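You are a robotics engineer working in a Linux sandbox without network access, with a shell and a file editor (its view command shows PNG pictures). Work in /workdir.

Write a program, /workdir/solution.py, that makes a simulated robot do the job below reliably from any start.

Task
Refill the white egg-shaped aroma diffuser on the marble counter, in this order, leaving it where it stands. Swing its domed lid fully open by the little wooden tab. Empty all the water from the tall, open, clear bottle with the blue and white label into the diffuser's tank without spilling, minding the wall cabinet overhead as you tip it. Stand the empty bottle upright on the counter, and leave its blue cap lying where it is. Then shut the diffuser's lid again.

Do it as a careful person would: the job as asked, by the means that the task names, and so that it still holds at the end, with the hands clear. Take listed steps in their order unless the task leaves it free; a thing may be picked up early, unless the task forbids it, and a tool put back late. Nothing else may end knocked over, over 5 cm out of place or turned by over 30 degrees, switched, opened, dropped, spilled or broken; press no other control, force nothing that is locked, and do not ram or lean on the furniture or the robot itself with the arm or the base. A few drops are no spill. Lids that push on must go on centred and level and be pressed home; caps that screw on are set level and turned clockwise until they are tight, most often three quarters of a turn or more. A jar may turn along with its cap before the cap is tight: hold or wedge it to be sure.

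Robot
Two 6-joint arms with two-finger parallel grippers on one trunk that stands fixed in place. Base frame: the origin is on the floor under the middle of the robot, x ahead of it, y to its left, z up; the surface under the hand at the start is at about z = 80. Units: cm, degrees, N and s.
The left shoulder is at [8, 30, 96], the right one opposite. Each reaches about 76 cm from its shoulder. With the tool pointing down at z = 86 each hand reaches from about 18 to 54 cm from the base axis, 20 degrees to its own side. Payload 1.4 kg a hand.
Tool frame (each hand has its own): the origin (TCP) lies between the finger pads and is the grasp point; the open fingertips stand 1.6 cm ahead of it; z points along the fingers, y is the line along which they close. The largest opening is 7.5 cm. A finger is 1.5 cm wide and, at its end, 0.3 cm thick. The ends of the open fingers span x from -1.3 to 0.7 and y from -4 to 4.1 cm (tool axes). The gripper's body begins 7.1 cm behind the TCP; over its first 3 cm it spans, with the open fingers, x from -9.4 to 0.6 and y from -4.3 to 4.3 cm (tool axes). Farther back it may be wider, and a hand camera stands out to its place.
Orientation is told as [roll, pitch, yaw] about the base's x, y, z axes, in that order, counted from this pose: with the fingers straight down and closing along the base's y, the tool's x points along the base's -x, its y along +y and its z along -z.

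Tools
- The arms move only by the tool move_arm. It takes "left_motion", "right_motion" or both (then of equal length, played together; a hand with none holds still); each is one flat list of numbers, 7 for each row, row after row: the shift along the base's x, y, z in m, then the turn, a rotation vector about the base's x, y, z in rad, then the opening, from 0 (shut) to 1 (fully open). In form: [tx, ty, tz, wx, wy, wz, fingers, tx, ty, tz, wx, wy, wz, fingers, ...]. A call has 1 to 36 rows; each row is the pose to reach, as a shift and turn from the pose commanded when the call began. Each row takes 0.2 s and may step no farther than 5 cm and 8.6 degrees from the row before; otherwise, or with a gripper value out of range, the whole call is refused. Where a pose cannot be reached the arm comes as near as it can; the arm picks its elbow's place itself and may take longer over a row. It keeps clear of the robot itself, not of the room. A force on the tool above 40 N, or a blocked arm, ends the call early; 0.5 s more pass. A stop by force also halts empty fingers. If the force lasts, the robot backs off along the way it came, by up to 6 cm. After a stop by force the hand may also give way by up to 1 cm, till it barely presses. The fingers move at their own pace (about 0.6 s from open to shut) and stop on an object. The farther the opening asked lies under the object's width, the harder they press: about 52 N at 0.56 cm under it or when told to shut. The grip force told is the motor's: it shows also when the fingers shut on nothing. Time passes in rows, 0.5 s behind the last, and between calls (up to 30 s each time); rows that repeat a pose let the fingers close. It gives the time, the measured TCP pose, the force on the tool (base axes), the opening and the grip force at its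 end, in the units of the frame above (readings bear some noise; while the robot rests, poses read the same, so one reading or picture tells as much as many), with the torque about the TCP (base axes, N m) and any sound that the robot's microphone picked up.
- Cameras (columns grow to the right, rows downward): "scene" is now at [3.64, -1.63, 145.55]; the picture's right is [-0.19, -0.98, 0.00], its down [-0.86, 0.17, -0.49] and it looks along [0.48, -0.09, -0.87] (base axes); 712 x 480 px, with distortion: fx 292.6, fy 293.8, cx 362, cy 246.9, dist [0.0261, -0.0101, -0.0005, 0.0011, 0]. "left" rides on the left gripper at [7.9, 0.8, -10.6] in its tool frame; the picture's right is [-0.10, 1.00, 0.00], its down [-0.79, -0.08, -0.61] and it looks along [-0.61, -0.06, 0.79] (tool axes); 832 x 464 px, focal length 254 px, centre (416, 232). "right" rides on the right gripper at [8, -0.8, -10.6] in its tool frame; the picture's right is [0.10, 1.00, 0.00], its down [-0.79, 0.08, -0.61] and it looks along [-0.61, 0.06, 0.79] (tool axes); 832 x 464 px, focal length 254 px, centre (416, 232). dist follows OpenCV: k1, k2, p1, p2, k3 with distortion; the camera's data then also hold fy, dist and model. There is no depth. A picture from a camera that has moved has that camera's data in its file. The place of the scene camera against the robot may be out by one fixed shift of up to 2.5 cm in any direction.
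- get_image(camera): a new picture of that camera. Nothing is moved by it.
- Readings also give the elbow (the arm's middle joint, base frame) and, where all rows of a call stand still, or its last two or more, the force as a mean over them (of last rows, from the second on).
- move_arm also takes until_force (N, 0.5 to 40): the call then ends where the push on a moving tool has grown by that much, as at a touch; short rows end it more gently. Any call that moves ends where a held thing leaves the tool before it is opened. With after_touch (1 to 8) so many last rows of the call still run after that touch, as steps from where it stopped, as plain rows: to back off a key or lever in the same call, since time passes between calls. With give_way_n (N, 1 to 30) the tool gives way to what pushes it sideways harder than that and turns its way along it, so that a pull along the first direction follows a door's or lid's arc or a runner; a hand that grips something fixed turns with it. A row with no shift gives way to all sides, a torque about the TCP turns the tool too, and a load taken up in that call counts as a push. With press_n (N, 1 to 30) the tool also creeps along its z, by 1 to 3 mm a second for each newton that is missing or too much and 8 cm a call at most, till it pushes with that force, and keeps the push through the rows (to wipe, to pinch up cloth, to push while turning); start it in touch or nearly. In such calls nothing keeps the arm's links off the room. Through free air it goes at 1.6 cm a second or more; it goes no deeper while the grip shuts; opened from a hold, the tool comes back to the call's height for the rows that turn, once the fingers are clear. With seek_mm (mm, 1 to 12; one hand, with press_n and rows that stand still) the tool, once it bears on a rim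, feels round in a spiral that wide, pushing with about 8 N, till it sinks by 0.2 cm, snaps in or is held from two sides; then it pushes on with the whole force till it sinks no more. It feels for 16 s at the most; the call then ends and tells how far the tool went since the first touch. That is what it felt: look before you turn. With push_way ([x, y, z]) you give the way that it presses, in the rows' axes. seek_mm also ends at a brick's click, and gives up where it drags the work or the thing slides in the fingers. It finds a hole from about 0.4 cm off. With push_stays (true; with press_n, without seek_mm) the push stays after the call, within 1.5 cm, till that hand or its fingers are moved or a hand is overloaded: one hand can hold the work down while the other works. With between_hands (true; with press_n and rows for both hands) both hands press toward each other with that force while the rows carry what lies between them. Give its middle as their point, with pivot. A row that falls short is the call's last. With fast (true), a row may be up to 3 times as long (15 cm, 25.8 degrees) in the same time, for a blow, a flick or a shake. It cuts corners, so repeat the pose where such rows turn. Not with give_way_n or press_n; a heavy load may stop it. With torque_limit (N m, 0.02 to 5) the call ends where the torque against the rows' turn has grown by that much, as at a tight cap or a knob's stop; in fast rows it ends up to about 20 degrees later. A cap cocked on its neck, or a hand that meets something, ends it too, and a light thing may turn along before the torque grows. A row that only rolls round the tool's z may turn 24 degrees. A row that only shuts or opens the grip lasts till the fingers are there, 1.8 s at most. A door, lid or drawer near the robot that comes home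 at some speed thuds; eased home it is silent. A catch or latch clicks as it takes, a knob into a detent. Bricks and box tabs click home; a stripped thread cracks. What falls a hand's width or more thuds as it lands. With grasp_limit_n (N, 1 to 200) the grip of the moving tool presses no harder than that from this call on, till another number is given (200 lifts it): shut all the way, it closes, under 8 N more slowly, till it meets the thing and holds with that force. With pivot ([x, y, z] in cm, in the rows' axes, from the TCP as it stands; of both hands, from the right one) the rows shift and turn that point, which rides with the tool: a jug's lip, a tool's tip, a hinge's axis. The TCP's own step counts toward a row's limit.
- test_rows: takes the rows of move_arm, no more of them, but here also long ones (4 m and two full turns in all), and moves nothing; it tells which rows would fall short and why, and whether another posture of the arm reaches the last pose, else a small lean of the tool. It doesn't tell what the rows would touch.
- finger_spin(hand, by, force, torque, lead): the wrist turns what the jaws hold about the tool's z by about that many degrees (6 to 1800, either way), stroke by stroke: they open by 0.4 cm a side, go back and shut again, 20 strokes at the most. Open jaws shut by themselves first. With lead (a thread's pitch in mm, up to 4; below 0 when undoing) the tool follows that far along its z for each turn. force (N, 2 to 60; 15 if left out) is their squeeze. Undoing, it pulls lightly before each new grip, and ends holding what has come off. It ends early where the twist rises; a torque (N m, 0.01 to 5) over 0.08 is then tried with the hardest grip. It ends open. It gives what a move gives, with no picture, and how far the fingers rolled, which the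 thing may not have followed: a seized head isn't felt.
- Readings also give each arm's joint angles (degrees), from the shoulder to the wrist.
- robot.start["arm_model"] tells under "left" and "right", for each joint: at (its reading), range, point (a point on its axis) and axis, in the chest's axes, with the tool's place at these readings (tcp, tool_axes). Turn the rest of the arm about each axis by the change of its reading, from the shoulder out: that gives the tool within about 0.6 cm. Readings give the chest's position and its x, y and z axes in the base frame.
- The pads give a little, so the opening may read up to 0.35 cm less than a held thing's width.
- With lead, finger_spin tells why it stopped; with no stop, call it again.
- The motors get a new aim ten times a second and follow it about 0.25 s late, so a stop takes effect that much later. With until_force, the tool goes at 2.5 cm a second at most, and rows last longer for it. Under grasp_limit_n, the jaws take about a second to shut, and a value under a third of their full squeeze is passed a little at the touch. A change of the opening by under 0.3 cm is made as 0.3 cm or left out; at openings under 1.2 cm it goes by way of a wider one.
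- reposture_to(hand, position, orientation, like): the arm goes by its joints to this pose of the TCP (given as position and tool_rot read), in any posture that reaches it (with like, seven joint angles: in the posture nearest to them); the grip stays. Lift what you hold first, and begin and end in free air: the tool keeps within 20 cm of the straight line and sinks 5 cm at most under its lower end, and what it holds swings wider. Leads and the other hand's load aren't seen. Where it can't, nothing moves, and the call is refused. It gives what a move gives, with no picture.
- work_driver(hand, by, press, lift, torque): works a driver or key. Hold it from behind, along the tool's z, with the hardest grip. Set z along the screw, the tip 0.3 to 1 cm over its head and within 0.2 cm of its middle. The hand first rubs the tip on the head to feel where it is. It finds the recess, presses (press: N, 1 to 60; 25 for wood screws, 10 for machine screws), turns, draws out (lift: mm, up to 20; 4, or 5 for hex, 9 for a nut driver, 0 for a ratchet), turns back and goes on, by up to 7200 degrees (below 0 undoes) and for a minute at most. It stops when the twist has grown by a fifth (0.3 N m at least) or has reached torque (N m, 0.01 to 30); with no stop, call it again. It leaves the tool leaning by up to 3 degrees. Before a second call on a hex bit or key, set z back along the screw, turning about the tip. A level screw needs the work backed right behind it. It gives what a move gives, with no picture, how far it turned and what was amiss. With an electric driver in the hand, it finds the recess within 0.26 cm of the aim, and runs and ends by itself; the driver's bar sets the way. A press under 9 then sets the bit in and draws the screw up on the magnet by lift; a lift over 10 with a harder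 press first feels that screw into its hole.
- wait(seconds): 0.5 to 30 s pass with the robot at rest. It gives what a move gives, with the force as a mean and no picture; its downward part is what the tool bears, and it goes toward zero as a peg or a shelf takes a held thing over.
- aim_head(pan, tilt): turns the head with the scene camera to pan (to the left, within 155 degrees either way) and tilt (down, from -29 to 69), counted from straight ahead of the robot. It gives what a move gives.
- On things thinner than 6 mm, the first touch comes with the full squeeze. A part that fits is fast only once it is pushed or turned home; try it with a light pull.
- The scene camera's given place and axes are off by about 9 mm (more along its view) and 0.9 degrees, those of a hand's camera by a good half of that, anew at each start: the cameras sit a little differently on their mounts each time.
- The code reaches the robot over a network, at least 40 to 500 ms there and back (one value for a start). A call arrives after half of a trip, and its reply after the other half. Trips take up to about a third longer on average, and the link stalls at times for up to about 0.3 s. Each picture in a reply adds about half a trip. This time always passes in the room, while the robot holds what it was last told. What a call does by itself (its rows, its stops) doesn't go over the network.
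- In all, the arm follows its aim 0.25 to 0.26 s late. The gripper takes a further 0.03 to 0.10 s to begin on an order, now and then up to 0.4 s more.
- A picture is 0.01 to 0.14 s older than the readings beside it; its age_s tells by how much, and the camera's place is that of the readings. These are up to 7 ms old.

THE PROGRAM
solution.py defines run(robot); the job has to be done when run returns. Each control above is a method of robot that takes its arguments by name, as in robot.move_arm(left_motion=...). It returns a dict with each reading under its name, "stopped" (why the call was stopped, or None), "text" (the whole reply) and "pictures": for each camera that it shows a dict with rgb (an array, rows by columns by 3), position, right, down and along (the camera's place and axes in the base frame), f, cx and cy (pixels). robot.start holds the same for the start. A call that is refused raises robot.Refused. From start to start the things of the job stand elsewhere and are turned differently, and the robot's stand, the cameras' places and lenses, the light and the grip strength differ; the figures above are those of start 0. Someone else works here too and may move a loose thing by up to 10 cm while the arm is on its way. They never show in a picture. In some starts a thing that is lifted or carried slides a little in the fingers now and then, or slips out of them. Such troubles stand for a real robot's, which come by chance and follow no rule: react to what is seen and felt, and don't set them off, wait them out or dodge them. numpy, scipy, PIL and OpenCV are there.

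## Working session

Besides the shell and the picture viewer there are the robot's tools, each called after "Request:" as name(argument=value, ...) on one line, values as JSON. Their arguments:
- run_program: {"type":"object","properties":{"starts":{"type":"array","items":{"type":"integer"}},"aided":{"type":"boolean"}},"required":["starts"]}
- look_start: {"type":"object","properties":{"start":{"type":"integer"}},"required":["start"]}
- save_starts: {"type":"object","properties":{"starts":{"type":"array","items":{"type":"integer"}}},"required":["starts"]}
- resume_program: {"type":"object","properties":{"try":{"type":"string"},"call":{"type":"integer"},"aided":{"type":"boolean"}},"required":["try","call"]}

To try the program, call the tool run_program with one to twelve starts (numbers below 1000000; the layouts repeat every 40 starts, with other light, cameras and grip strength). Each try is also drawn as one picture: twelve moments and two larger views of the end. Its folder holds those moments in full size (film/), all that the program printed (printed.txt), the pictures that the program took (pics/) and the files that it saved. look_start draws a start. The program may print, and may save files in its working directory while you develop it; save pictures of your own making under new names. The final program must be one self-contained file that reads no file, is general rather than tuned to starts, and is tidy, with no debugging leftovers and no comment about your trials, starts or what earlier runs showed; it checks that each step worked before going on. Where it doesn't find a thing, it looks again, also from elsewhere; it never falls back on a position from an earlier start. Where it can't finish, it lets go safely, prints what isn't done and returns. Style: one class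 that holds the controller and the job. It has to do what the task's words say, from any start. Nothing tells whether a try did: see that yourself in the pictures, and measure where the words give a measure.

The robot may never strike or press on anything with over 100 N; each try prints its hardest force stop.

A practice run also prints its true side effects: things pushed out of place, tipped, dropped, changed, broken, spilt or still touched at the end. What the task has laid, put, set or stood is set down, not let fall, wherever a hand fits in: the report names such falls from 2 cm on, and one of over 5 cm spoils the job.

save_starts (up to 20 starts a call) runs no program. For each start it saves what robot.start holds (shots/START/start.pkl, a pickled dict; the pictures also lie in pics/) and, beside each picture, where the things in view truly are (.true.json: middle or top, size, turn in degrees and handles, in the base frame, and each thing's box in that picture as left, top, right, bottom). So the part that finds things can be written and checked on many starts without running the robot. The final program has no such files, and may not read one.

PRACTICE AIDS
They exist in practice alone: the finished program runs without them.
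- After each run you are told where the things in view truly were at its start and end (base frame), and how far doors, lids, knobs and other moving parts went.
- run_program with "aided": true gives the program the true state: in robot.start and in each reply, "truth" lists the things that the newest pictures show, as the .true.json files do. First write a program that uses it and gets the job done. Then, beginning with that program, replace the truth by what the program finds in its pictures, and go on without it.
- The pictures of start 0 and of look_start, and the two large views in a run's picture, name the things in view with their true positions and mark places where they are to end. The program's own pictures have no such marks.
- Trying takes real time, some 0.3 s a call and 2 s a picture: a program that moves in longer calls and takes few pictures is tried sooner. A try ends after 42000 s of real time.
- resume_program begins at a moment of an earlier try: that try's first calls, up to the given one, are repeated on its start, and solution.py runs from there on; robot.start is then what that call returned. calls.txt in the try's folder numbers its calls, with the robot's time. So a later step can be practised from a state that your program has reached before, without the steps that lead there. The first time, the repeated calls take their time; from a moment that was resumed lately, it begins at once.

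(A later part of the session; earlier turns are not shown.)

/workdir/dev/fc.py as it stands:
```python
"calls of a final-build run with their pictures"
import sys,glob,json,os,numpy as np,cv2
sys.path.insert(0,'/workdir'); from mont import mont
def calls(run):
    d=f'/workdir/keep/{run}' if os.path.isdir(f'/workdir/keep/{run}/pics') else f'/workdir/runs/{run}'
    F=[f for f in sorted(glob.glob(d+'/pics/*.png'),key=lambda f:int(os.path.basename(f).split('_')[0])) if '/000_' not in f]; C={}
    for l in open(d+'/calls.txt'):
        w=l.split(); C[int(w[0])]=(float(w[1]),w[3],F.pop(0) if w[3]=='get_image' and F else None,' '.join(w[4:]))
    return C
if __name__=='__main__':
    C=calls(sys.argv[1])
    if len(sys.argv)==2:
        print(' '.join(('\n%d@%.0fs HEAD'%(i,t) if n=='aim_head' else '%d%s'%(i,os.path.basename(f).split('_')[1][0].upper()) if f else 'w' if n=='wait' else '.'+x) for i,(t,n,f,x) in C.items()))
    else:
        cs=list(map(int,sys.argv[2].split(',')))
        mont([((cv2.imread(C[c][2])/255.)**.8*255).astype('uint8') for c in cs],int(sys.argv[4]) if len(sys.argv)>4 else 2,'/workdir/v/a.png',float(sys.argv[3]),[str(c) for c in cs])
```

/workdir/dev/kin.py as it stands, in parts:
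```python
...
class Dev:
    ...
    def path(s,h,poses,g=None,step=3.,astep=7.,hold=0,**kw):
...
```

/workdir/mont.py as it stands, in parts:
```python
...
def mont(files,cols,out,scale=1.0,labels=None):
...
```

View /workdir/v/b.png

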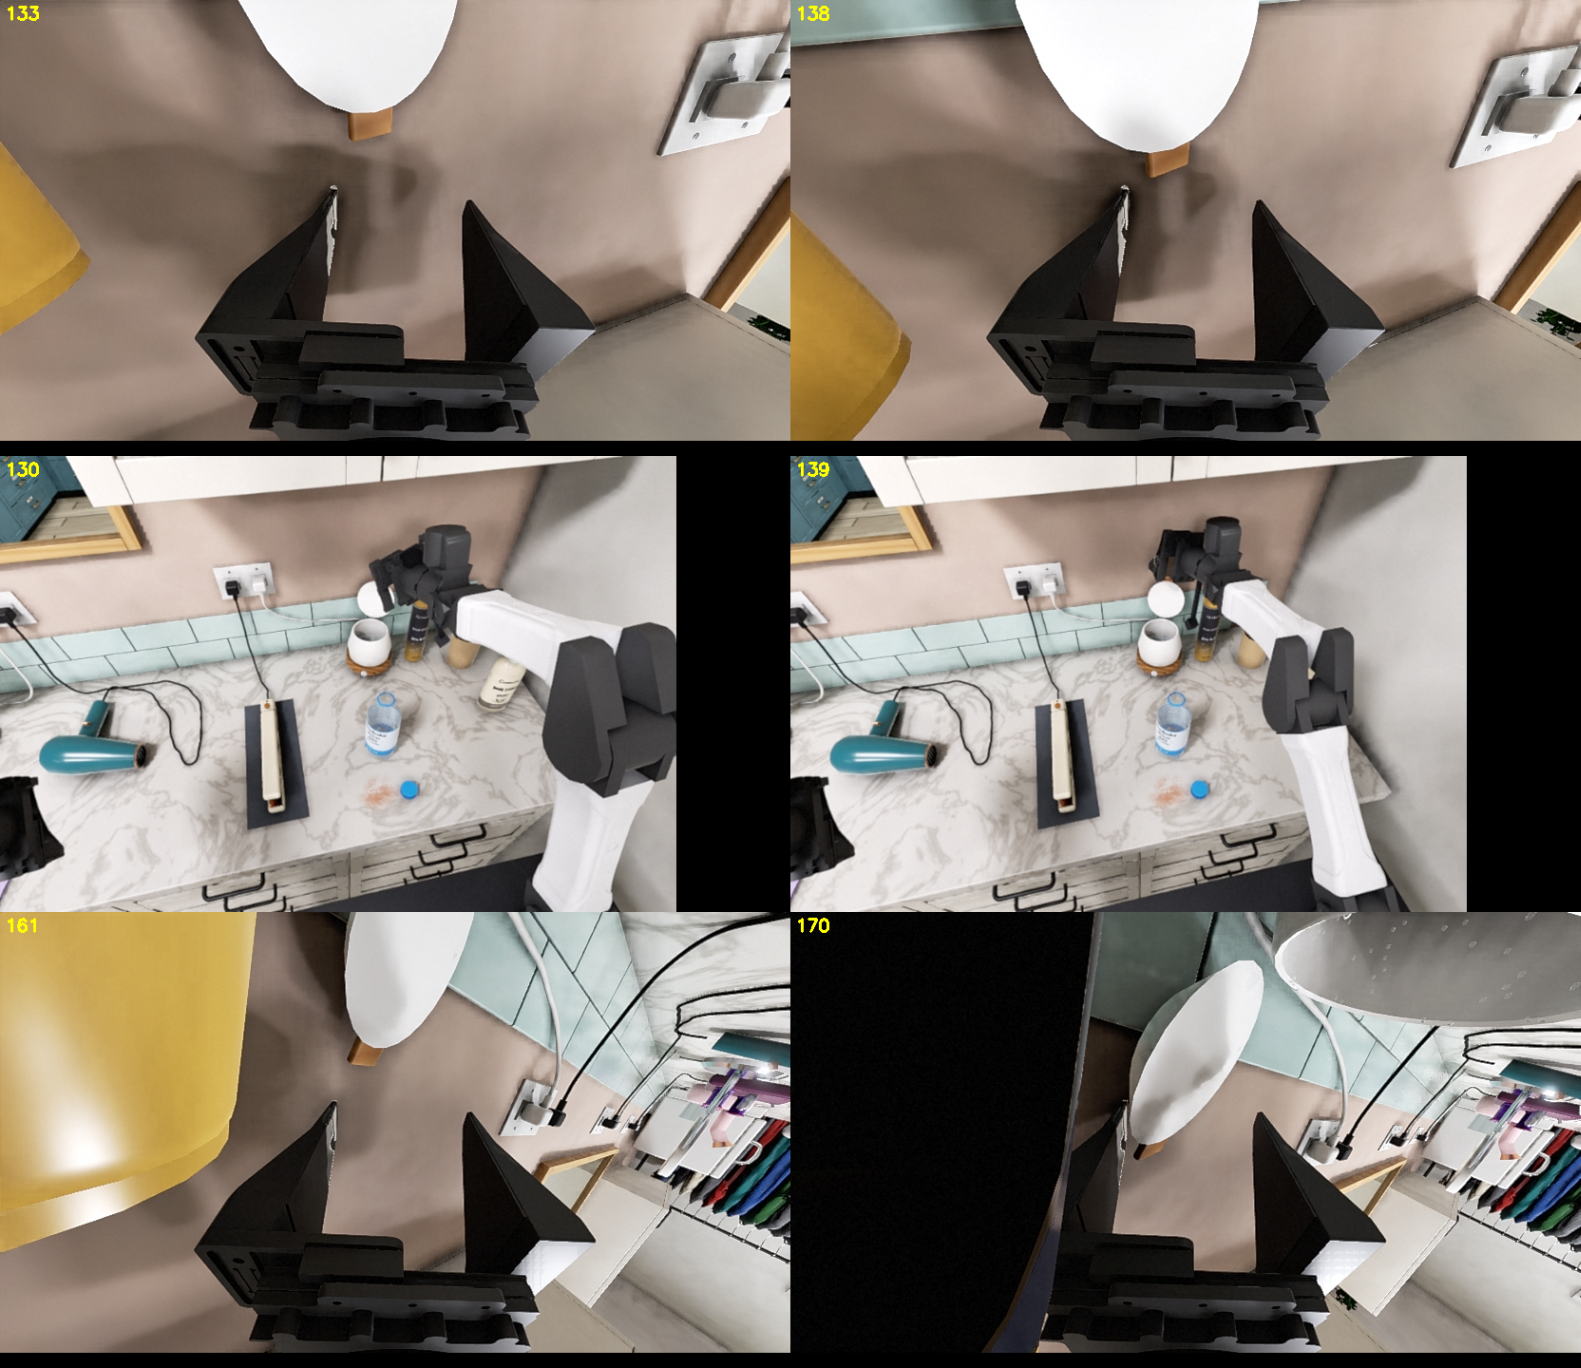

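View /workdir/v/a.png

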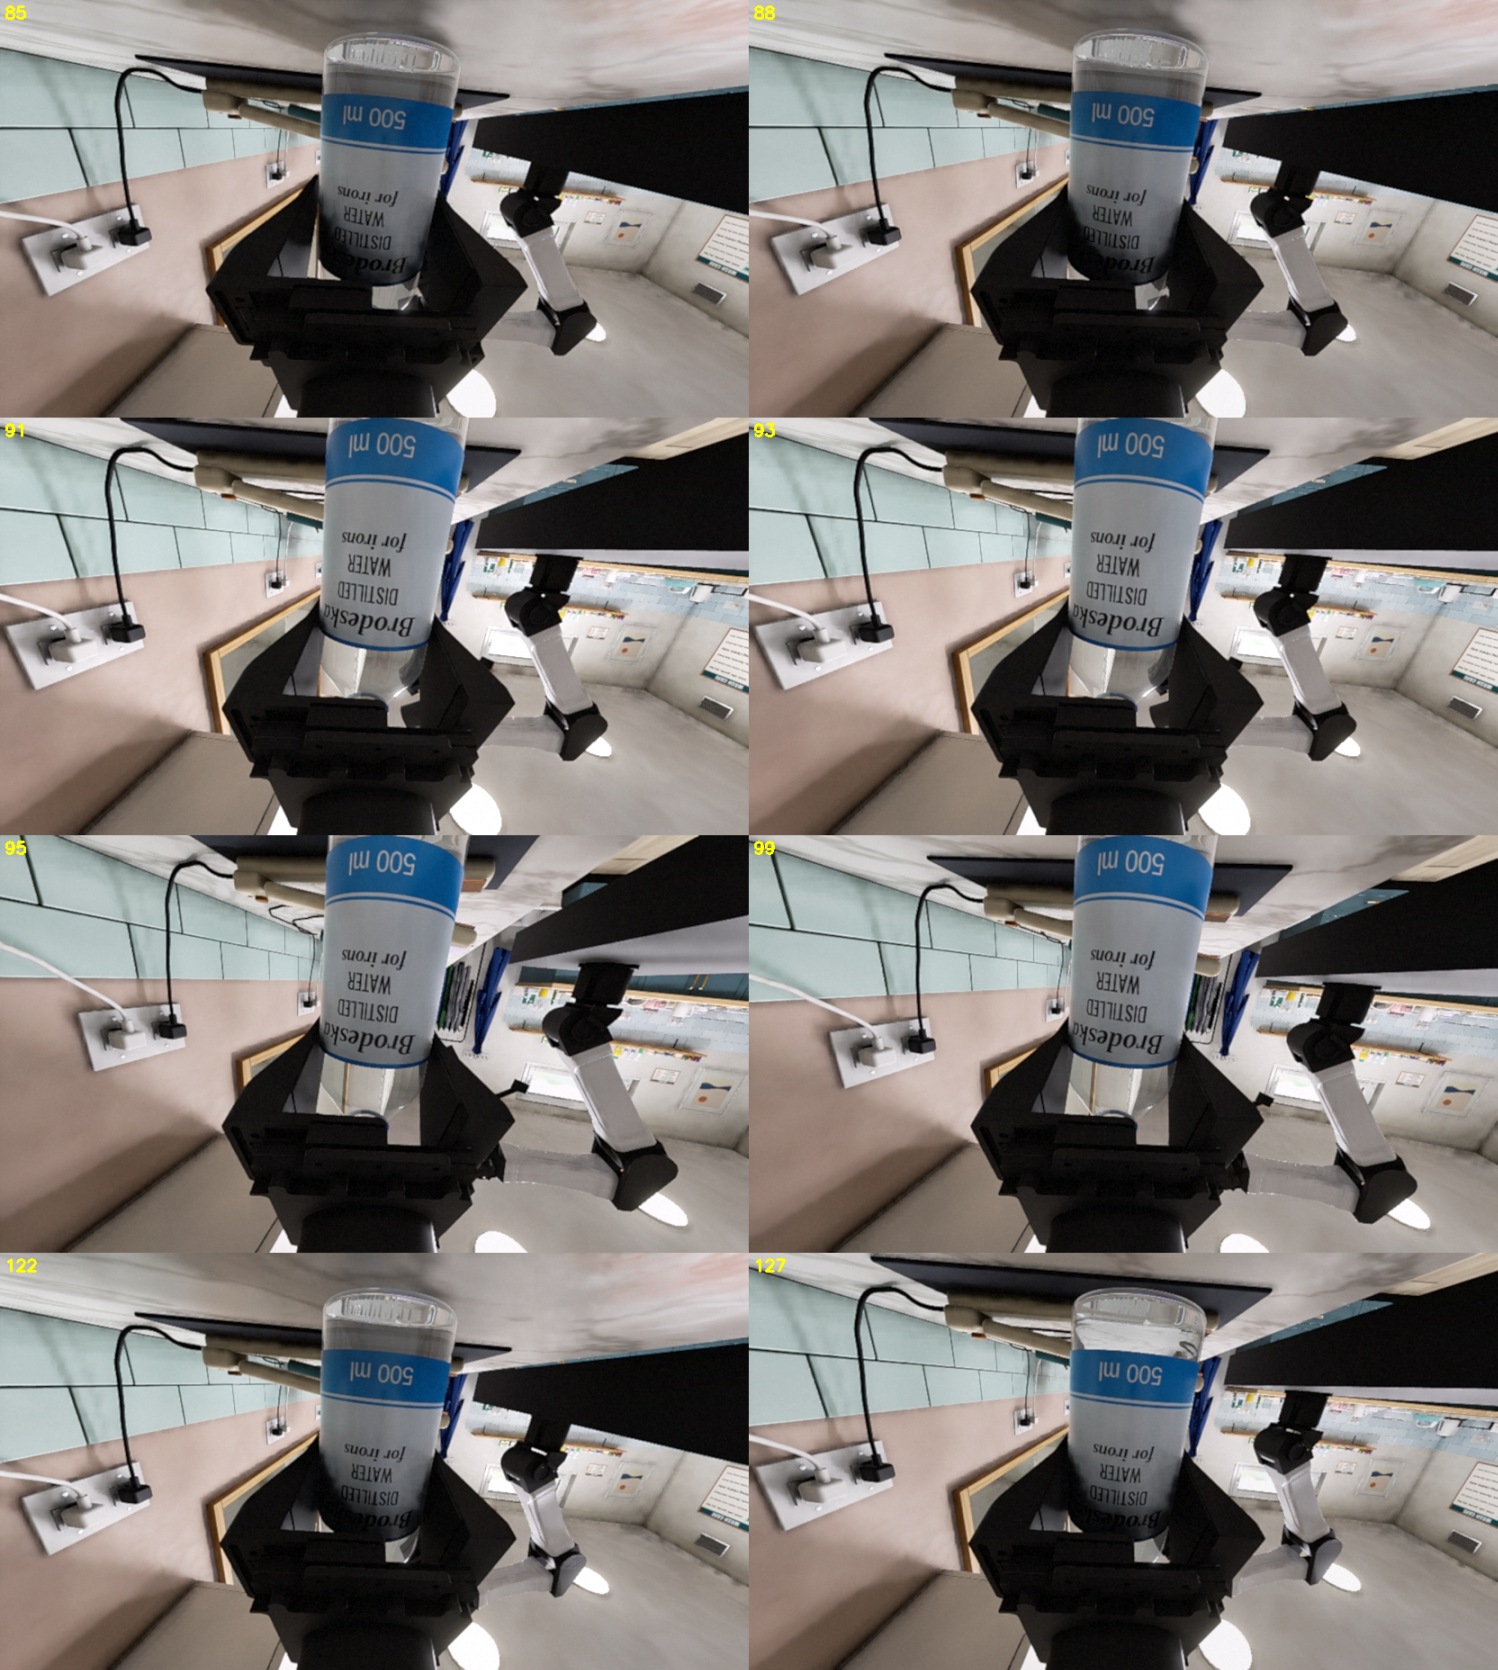

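```bash
cd /workdir/dev; cat > endchk.py <<'E'
from fc import *
runs=sorted(os.path.basename(r) for r in glob.glob('/workdir/keep/039_*'))
ims=[];lab=[];ends=[];el=[]
for r in runs:
    C=calls(r); W=[i for i,c in C.items() if c[1]=='wait']; H=[i for i,c in C.items() if c[1]=='aim_head']
    nxt=min(h for h in H if h>W[-1])
    hand=os.path.basename(C[W[-1]+1][2]).split('_')[1]
    P=[i for i,c in C.items() if c[2] and c[2].endswith(hand)]
    before=[i for i in P if W[-2]<i<W[-1]][2]; after=[i for i in P if W[-1]<i<nxt][2]
    for k,n in((before,'before'),(after,'after')):
        im=cv2.imread(C[k][2])[0:240,310:560]; ims.append(((im/255.)**.8*255).astype('uint8')); lab.append(r[9:]+' '+n)
    e=cv2.imread(C[H[-1]+1][2])[90:400,230:560]; ends.append(e); el.append(r[9:])
mont(ims,6,'/workdir/v/a.png',1.15,lab); mont(ends,4,'/workdir/v/b.png',1.3,el)
C=calls('039_start173'); mont([cv2.imread(C[k][2])[100:290,280:520] for k in (10,72,120,148,172,217)],3,'/workdir/v/c.png',2.3,['10','72','120','148','172','217'])
E
python endchk.py; cd ..; python dev/lint.py; cmp solution.py runs/039_start211/solution.py && echo identical
```

```text
unused names {'_'}
unused defs {'__init__', 'run'}
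undefined {'trouble'}
attrs never read set()
self attrs undefined set()
long [] classes 1
identical
```

View /workdir/v/a.png

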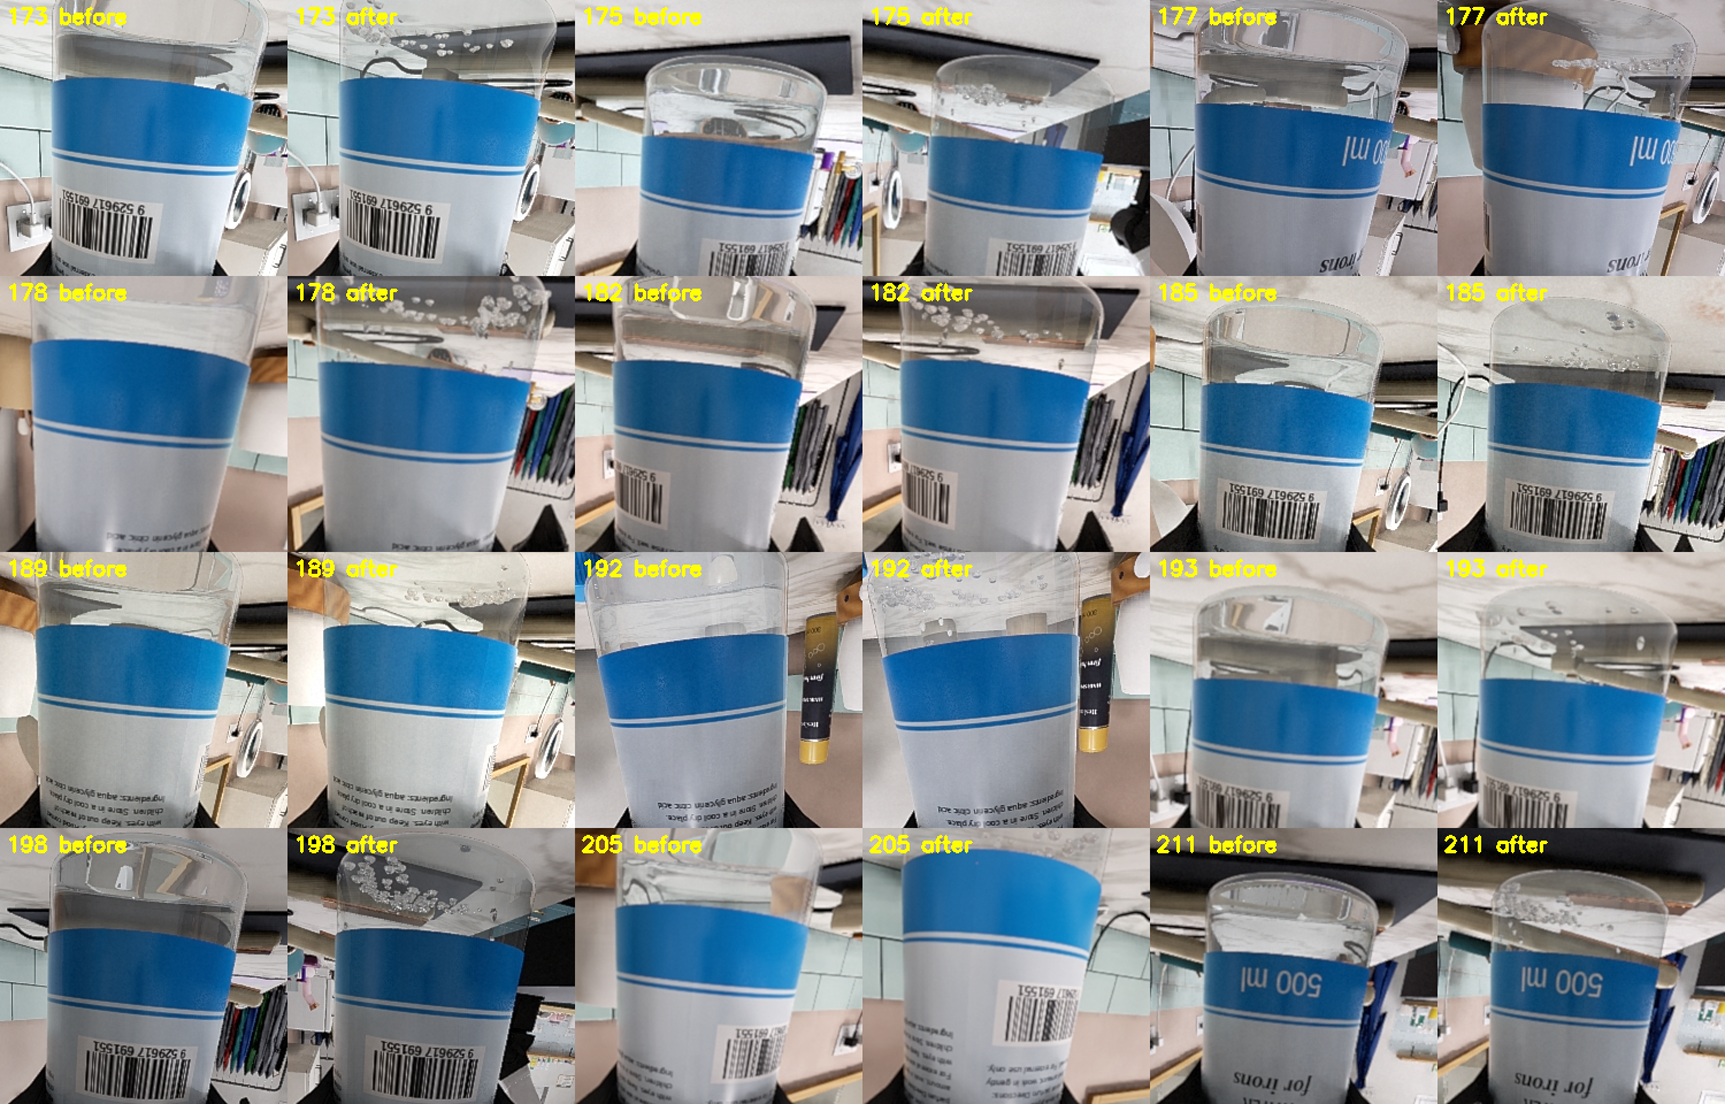

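View /workdir/v/b.png

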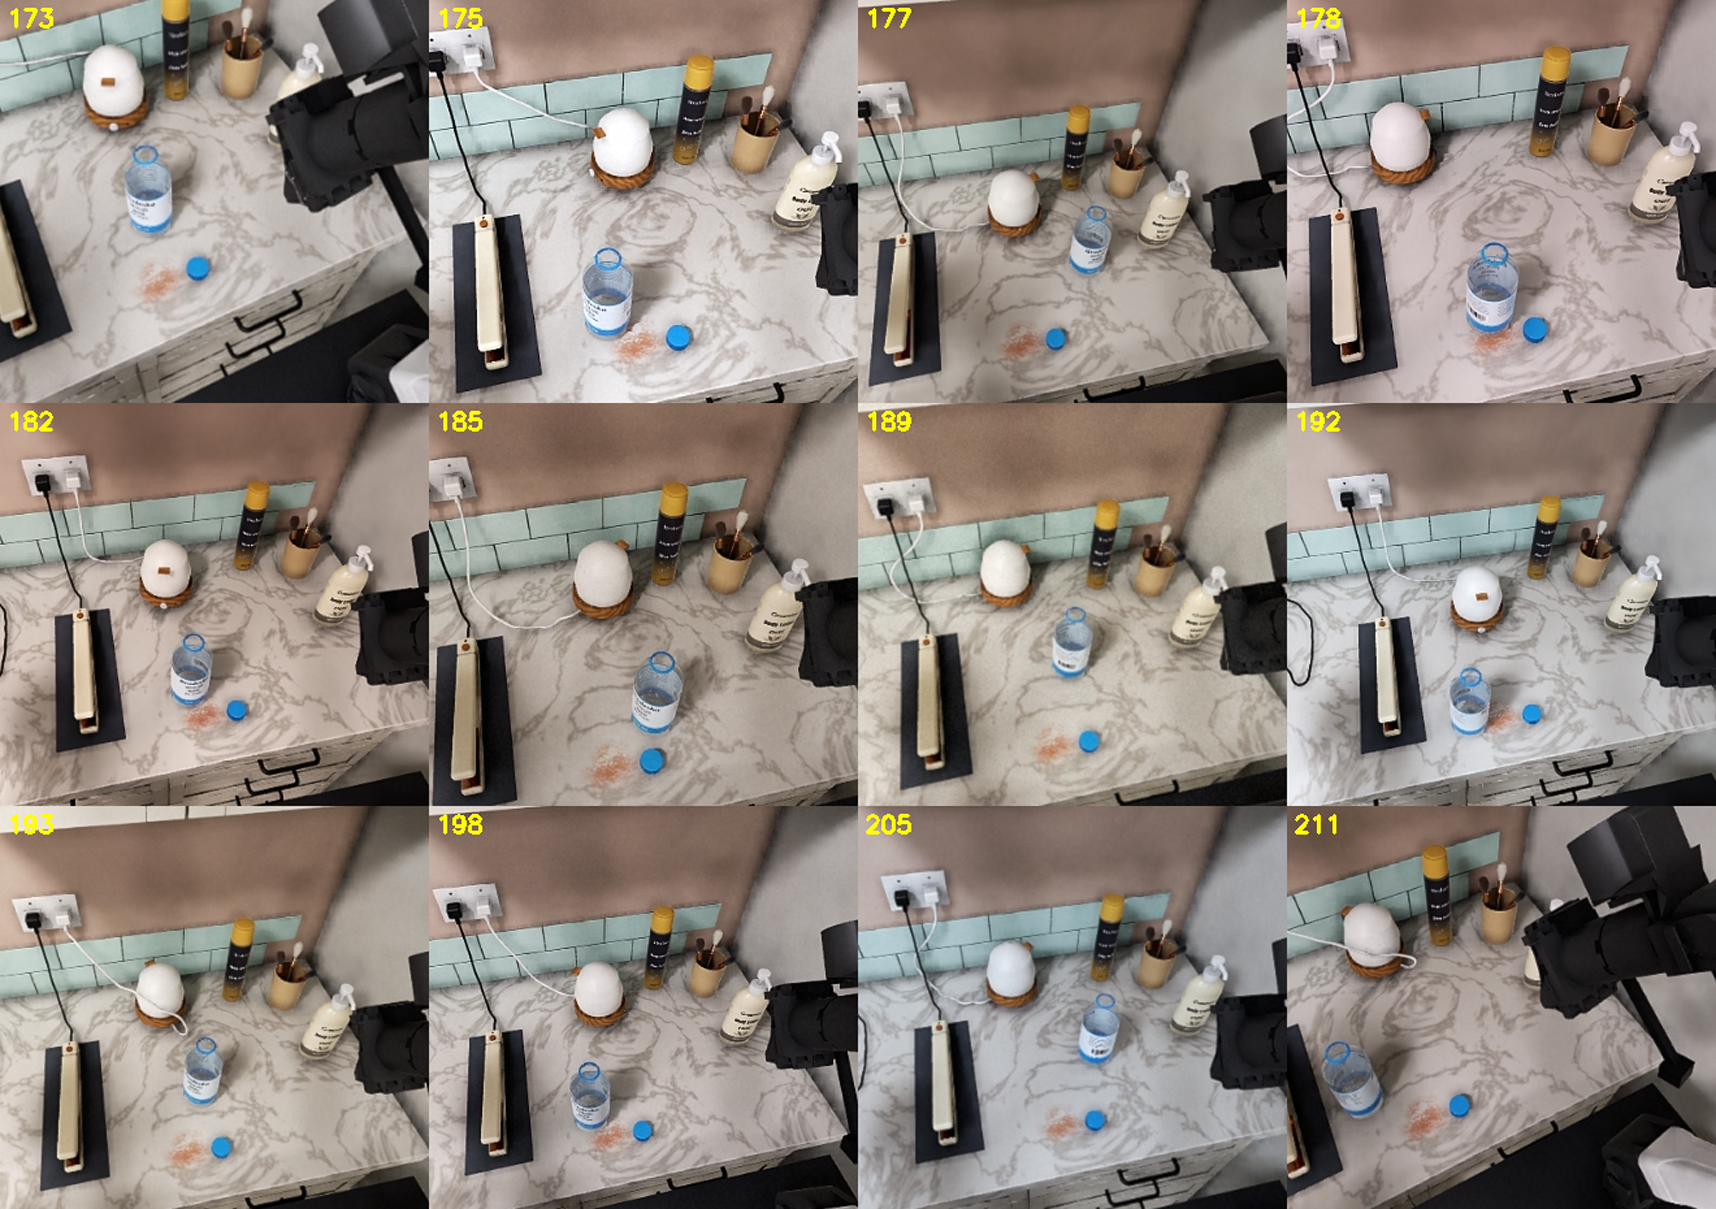

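View /workdir/v/c.png

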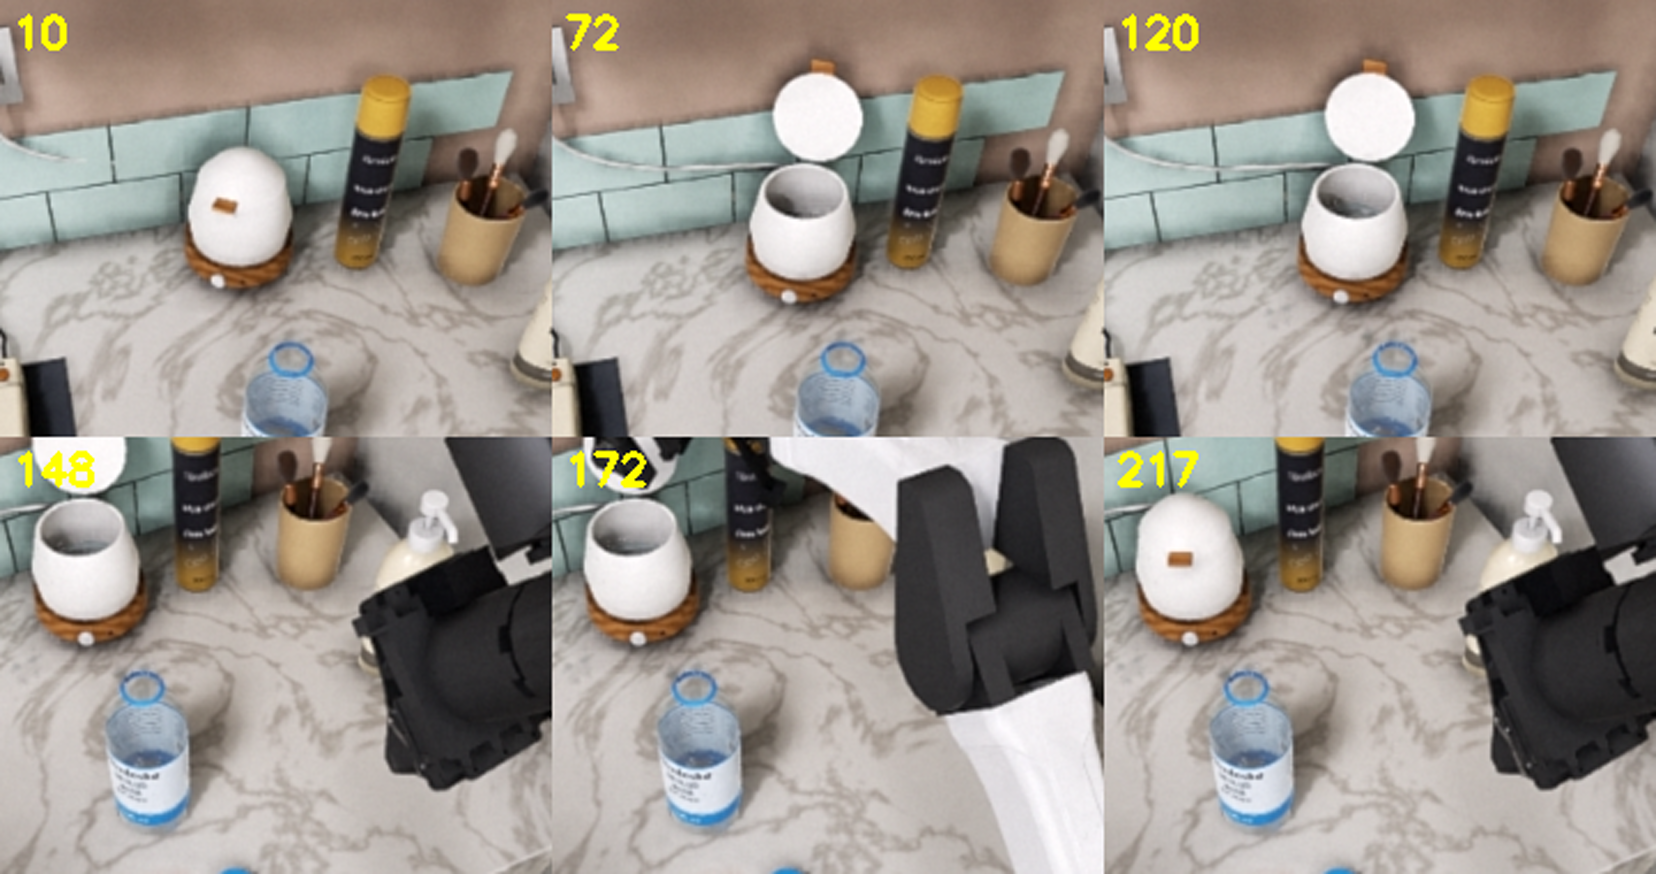

